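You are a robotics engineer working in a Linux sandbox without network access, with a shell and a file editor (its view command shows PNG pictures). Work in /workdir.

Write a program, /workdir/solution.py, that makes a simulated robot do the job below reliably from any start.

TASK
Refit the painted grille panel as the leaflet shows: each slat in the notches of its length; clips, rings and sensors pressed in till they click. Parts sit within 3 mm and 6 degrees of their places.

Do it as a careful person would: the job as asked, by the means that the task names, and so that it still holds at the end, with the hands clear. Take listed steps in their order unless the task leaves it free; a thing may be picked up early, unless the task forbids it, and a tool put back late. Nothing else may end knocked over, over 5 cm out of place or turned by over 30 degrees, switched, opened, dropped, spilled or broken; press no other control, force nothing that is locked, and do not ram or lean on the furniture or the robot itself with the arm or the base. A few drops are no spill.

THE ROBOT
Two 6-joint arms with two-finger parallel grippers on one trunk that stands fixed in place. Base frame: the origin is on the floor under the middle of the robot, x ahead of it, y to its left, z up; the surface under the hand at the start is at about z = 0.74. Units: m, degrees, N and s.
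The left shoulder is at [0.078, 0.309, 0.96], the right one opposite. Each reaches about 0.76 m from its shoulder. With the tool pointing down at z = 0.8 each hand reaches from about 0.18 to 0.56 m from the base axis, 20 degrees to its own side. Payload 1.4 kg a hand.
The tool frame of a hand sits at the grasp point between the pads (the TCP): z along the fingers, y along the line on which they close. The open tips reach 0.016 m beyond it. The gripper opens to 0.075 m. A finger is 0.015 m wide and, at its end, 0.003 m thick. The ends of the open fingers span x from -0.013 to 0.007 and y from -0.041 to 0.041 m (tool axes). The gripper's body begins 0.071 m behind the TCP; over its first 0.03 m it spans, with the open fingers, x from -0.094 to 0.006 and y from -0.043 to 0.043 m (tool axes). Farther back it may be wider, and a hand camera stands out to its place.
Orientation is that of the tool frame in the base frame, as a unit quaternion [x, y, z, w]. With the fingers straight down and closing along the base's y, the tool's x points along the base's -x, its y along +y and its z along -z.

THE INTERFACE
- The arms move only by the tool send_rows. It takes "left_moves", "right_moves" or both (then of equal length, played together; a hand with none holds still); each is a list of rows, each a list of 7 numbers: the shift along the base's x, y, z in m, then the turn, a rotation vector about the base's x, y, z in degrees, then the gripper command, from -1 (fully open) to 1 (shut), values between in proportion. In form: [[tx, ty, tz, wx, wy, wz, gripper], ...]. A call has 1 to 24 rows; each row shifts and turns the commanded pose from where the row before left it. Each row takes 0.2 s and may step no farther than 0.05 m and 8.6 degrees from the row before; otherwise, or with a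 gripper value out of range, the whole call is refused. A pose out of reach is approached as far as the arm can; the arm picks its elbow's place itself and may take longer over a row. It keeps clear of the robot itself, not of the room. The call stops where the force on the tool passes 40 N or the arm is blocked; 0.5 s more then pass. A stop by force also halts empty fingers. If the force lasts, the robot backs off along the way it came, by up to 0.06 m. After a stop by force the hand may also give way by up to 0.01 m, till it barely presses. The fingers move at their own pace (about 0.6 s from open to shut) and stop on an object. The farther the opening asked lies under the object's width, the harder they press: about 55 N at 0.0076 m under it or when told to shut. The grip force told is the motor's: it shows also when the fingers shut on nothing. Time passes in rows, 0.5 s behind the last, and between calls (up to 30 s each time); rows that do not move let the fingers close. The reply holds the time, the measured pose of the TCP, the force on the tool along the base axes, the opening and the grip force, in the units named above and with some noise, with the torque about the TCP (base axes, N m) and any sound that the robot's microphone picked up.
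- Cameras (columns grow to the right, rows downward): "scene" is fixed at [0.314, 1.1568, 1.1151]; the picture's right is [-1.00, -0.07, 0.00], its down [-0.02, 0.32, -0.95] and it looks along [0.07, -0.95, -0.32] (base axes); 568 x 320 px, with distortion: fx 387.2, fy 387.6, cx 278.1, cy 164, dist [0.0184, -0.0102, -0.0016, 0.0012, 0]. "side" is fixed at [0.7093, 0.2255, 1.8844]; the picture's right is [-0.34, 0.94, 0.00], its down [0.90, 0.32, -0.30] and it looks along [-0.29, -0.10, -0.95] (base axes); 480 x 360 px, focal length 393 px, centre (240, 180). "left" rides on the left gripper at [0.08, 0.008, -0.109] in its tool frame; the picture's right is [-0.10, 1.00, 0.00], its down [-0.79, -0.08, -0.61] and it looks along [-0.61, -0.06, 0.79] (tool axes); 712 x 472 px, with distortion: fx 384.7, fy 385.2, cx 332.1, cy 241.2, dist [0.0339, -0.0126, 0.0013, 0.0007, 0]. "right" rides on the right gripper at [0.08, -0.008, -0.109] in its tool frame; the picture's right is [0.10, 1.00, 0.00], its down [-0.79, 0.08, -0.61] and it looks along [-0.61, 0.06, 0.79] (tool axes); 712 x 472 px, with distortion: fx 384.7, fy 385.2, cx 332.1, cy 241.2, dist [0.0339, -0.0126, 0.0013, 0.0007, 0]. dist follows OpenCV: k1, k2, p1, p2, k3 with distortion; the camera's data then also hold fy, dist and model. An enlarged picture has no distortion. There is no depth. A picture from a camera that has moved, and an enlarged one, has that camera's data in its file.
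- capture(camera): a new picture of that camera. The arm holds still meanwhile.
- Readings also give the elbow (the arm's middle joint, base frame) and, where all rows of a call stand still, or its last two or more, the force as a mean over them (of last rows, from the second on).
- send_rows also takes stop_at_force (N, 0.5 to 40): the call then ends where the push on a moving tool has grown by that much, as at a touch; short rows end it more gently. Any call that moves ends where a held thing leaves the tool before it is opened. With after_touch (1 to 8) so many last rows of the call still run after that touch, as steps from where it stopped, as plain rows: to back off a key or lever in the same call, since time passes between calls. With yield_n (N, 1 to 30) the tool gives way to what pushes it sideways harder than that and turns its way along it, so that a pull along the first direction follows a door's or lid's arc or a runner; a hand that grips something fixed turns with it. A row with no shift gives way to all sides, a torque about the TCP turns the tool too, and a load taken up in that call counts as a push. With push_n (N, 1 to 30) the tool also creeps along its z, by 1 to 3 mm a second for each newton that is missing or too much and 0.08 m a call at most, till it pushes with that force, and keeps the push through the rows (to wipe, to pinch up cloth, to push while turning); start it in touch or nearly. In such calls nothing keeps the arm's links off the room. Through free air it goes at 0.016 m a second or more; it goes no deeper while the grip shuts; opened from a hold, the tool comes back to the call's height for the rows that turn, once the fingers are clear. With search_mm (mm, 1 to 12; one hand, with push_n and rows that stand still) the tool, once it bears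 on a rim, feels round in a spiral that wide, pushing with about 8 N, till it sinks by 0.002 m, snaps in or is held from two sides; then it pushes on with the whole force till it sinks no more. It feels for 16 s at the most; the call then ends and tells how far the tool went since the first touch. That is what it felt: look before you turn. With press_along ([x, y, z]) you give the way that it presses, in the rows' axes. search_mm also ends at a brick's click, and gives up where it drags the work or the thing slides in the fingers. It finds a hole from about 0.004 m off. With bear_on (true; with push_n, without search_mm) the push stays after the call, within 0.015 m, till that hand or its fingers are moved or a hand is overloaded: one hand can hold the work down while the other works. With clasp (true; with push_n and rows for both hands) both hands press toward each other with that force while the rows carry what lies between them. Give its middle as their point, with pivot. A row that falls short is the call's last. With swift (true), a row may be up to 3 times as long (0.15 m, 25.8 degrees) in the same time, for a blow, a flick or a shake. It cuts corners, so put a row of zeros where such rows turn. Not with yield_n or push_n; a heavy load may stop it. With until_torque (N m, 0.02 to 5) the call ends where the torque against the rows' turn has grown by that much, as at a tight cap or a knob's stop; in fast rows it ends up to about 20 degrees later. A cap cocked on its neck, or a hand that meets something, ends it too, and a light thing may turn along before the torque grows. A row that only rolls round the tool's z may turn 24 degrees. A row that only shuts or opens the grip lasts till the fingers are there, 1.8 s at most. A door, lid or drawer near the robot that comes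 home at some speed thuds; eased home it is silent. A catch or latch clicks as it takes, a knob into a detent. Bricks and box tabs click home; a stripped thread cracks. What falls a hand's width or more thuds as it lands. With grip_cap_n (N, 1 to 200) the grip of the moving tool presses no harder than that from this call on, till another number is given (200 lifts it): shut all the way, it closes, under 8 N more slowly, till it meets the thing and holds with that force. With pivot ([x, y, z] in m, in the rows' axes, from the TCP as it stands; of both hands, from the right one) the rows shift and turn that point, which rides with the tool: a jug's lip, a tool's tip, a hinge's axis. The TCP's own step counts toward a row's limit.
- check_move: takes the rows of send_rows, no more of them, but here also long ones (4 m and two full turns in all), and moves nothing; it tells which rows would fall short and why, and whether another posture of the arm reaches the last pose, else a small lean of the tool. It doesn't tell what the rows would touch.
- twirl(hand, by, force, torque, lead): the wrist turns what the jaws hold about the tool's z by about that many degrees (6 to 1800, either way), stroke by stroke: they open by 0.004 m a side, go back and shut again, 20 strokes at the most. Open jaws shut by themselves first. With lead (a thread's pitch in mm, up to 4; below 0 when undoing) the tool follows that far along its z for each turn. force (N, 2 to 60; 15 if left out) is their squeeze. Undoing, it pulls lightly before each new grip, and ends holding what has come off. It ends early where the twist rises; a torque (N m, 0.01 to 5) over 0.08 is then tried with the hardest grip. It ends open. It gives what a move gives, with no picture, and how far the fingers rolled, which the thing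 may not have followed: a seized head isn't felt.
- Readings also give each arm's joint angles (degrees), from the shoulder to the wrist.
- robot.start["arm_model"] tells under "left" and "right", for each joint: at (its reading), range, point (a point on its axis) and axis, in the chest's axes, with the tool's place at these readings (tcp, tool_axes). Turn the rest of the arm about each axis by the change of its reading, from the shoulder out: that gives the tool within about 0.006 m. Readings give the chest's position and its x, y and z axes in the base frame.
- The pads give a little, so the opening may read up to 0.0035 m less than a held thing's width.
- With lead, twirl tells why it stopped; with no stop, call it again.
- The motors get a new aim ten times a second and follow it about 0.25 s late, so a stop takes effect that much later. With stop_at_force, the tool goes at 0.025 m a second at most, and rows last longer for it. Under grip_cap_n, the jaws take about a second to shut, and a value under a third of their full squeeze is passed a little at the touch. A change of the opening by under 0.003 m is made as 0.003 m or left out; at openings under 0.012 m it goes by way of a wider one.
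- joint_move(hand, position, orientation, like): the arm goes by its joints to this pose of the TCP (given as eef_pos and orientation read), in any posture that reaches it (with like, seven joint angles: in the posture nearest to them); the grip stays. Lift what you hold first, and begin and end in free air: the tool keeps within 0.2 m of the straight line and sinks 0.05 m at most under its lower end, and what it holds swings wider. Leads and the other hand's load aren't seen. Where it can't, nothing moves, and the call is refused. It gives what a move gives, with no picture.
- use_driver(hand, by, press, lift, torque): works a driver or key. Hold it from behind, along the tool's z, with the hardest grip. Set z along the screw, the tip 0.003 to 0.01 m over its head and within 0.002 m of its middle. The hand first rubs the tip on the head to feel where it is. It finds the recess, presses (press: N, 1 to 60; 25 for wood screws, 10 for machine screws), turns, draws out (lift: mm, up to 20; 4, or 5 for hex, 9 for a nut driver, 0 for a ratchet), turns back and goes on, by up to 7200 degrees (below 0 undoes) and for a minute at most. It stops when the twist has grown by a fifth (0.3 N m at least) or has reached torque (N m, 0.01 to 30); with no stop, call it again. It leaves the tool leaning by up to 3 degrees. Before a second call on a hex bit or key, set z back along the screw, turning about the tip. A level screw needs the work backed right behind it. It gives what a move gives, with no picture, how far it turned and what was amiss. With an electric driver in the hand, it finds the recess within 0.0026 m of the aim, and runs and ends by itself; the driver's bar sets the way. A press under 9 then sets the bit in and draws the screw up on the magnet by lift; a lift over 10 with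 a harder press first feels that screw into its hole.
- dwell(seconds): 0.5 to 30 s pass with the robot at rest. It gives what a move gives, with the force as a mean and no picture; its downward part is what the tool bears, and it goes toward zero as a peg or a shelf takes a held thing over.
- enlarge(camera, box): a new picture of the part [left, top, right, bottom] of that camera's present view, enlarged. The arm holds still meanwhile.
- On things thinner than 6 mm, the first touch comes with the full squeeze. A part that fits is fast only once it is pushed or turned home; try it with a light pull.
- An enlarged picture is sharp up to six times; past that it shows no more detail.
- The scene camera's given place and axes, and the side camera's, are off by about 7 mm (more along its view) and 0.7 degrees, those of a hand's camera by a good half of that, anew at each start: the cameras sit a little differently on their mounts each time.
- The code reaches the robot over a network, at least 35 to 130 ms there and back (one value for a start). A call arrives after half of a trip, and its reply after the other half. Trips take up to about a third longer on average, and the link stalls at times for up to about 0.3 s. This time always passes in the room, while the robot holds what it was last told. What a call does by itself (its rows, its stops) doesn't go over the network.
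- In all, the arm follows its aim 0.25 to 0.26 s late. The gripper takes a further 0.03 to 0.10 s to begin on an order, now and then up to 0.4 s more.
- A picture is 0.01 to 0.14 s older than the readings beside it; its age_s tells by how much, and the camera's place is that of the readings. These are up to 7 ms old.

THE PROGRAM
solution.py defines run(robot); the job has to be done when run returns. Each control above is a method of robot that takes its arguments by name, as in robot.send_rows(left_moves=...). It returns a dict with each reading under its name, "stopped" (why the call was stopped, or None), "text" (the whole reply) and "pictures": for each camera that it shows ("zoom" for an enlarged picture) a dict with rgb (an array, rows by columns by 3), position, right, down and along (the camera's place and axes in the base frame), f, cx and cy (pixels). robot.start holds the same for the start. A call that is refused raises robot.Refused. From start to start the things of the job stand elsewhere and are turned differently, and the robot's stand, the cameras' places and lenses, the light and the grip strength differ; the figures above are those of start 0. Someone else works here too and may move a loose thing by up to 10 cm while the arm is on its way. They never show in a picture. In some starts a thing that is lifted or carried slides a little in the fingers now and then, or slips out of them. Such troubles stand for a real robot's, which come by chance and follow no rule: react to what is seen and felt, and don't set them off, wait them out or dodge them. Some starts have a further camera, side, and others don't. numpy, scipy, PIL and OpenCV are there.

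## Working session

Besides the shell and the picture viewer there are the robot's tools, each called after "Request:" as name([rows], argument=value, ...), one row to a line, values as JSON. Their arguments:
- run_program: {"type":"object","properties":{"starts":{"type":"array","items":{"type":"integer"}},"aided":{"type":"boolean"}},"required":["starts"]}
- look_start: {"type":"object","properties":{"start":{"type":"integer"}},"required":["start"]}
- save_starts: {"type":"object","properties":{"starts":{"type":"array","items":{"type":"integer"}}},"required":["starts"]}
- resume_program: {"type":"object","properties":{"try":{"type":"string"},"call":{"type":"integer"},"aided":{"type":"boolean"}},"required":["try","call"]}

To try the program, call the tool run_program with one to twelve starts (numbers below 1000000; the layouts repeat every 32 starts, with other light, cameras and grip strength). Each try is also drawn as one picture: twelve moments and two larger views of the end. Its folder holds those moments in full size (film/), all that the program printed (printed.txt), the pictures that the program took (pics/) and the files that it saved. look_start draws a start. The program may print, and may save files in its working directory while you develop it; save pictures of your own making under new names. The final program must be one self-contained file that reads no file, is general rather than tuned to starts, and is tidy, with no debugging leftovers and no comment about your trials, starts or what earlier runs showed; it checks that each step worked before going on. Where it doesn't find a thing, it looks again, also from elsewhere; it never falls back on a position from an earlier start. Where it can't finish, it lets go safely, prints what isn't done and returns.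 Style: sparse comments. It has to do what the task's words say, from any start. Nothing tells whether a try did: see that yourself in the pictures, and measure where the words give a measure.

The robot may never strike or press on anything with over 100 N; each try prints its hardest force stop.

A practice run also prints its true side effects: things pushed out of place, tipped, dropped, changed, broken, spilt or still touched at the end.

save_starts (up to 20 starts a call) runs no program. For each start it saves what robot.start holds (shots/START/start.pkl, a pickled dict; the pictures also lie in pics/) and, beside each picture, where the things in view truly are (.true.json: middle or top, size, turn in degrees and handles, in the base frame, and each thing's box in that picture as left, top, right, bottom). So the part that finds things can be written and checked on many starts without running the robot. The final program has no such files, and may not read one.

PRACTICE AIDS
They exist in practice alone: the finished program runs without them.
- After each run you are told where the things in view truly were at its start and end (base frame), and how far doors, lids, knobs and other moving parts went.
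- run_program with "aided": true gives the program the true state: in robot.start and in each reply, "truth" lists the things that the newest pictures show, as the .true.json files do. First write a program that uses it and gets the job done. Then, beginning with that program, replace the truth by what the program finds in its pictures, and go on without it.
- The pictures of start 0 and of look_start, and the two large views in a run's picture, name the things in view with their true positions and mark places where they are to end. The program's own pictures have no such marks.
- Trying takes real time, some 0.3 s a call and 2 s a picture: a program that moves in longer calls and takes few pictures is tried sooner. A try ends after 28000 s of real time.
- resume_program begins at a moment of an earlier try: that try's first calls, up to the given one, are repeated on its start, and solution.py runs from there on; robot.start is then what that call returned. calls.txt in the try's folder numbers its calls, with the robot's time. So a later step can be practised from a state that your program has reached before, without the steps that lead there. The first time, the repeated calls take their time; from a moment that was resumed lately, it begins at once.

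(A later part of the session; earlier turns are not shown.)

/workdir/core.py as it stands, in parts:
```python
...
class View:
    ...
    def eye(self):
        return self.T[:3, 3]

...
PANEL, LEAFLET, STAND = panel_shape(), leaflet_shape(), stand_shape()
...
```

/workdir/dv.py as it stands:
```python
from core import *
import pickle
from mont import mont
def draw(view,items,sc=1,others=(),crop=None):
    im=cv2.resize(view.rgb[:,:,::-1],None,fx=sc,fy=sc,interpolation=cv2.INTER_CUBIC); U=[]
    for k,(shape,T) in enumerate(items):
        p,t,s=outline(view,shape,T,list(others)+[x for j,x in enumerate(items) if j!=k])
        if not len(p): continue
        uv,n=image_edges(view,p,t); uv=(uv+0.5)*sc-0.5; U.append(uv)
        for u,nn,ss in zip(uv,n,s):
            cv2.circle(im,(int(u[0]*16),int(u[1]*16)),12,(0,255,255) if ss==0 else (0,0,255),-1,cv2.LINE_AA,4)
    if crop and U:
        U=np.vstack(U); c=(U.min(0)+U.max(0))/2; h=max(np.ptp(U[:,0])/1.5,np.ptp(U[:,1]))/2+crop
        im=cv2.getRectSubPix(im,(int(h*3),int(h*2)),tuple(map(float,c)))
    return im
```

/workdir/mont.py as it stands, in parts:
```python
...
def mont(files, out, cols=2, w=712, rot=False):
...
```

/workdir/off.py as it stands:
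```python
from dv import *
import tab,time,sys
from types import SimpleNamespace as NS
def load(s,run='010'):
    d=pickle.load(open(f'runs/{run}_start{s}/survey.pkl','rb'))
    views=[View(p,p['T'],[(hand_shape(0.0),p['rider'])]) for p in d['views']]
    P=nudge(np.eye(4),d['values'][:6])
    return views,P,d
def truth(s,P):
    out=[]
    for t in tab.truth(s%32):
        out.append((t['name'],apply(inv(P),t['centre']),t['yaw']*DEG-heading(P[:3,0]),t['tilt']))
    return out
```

View /workdir/tmp/m.png

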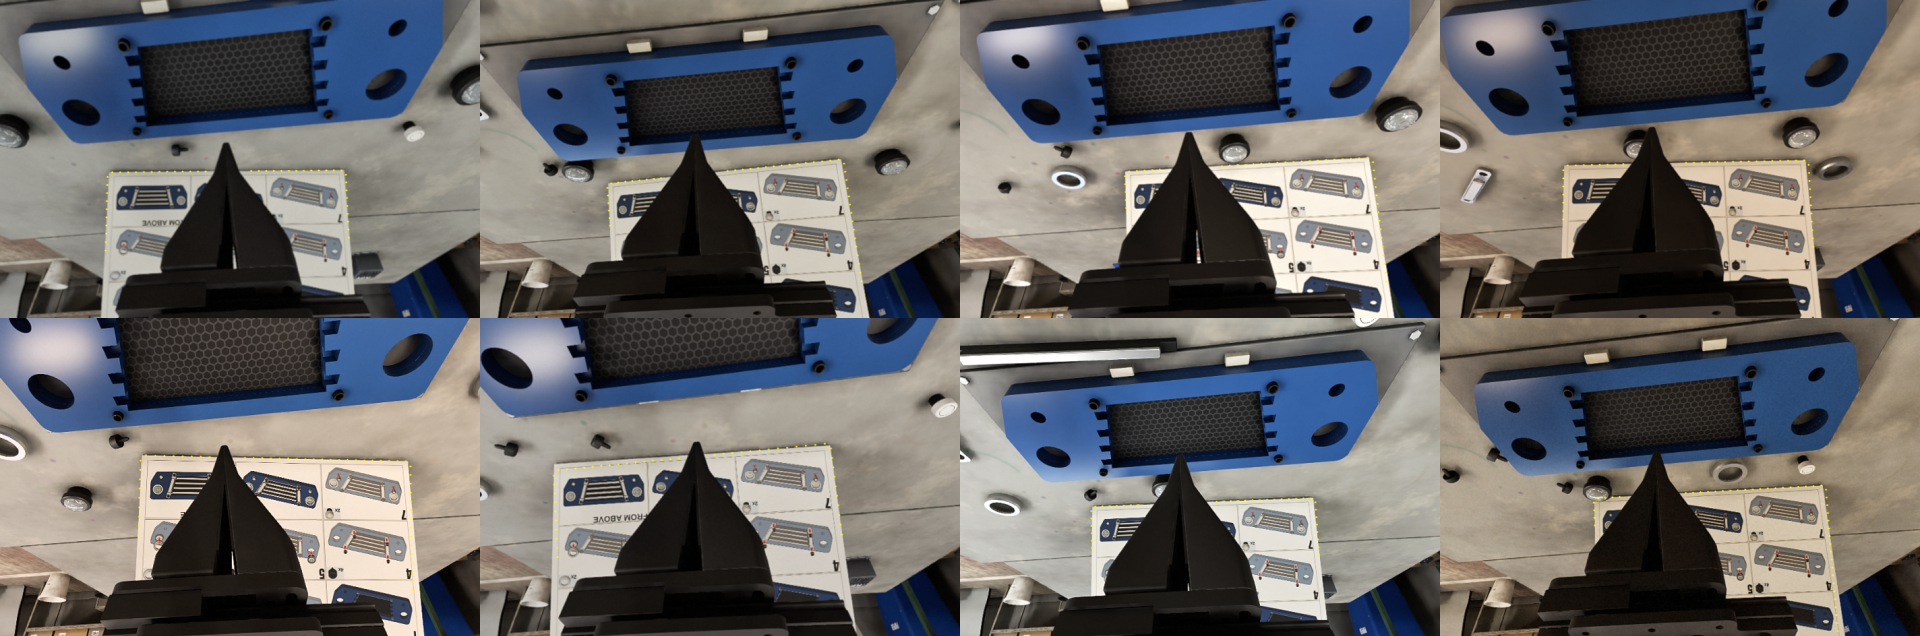

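```bash
cd /workdir && grep -h "paint\|locate" runs/010_start5/log.txt | sed -n '1,12p' | cut -c1-150; echo; grep -h "paint\|locate right" runs/010_start6/log.txt | tail -n +3 | cut -c1-150; cat > t4.py <<'E'
from off import *
ims=[]
for s,ks in ((5,(4,5)),(6,(10,11,12,13,14,15))):
    views,P,d=load(s)
    for k in ks: ims.append(draw(views[k],[(PANEL,np.eye(4))]))
mont(ims,'tmp/m.png',4,480)
E
python3 t4.py
```

```text
[5 10s] paint 0.2
[7 12s] paint 0.02
[10 22s] paint 0.27
[13 29s] paint 0.39
[13 29s] locate left doubt 537.5 score 0.92 190 off [75.75 49.19 -5.33  1.12  3.1  -3.56]
[15 31s] locate left doubt 8.8 score 0.94 156 off [-0.85  3.34  0.69  0.47  0.19  0.11]
[18 38s] paint 0.22
[20 42s] locate left doubt 8.0 score 0.94 326 off [-1.2   4.51  1.02  0.21  0.59  0.01]
[22 45s] locate left doubt 4.4 score 0.94 203 off [ 1.93 -0.57  0.33 -0.16  0.19  0.25]
[24 48s] locate left doubt 3.7 score 0.8 198 off [2.71 1.49 0.92 0.35 0.13 0.06]
[26 53s] locate left doubt 4.9 score 0.88 24 off [ 1.71 -2.21  0.4  -0.51  0.3   0.03]
[28 56s] locate left doubt 4.9 score 0.0 0 off [0. 0. 0. 0. 0. 0.]

[31 55s] paint 0.8
[31 55s] locate right doubt 58.9 score 0.96 435 off [-2.58  6.21 -2.41  0.62 -3.43 -0.11]
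[33 58s] locate right doubt 6.1 score 0.45 308 off [ 2.05 -5.51  1.85  0.51  0.04 -0.04]
[35 61s] locate right doubt 4.5 score 0.56 391 off [ 2.35  3.25 -2.94 -0.59 -0.06 -0.84]
[37 63s] locate right doubt 5.4 score 0.96 323 off [ 0.36 -1.94 -0.61  0.02  0.25  0.43]
[39 66s] locate right doubt 5.0 score 0.22 198 off [-7.87 -0.47  1.82  0.65 -0.27 -0.09]
[41 69s] locate right doubt 5.2 score 0.0 0 off [0. 0. 0. 0. 0. 0.]
[43 70s] locate right doubt 5.2 score 0.0 0 off [0. 0. 0. 0. 0. 0.]
[45 75s] locate right doubt 5.3 score 0.17 151 off [-2.11  1.14 -1.26 -0.05 -0.18  0.32]
[47 78s] locate right doubt 4.8 score 0.0 0 off [0. 0. 0. 0. 0. 0.]
```

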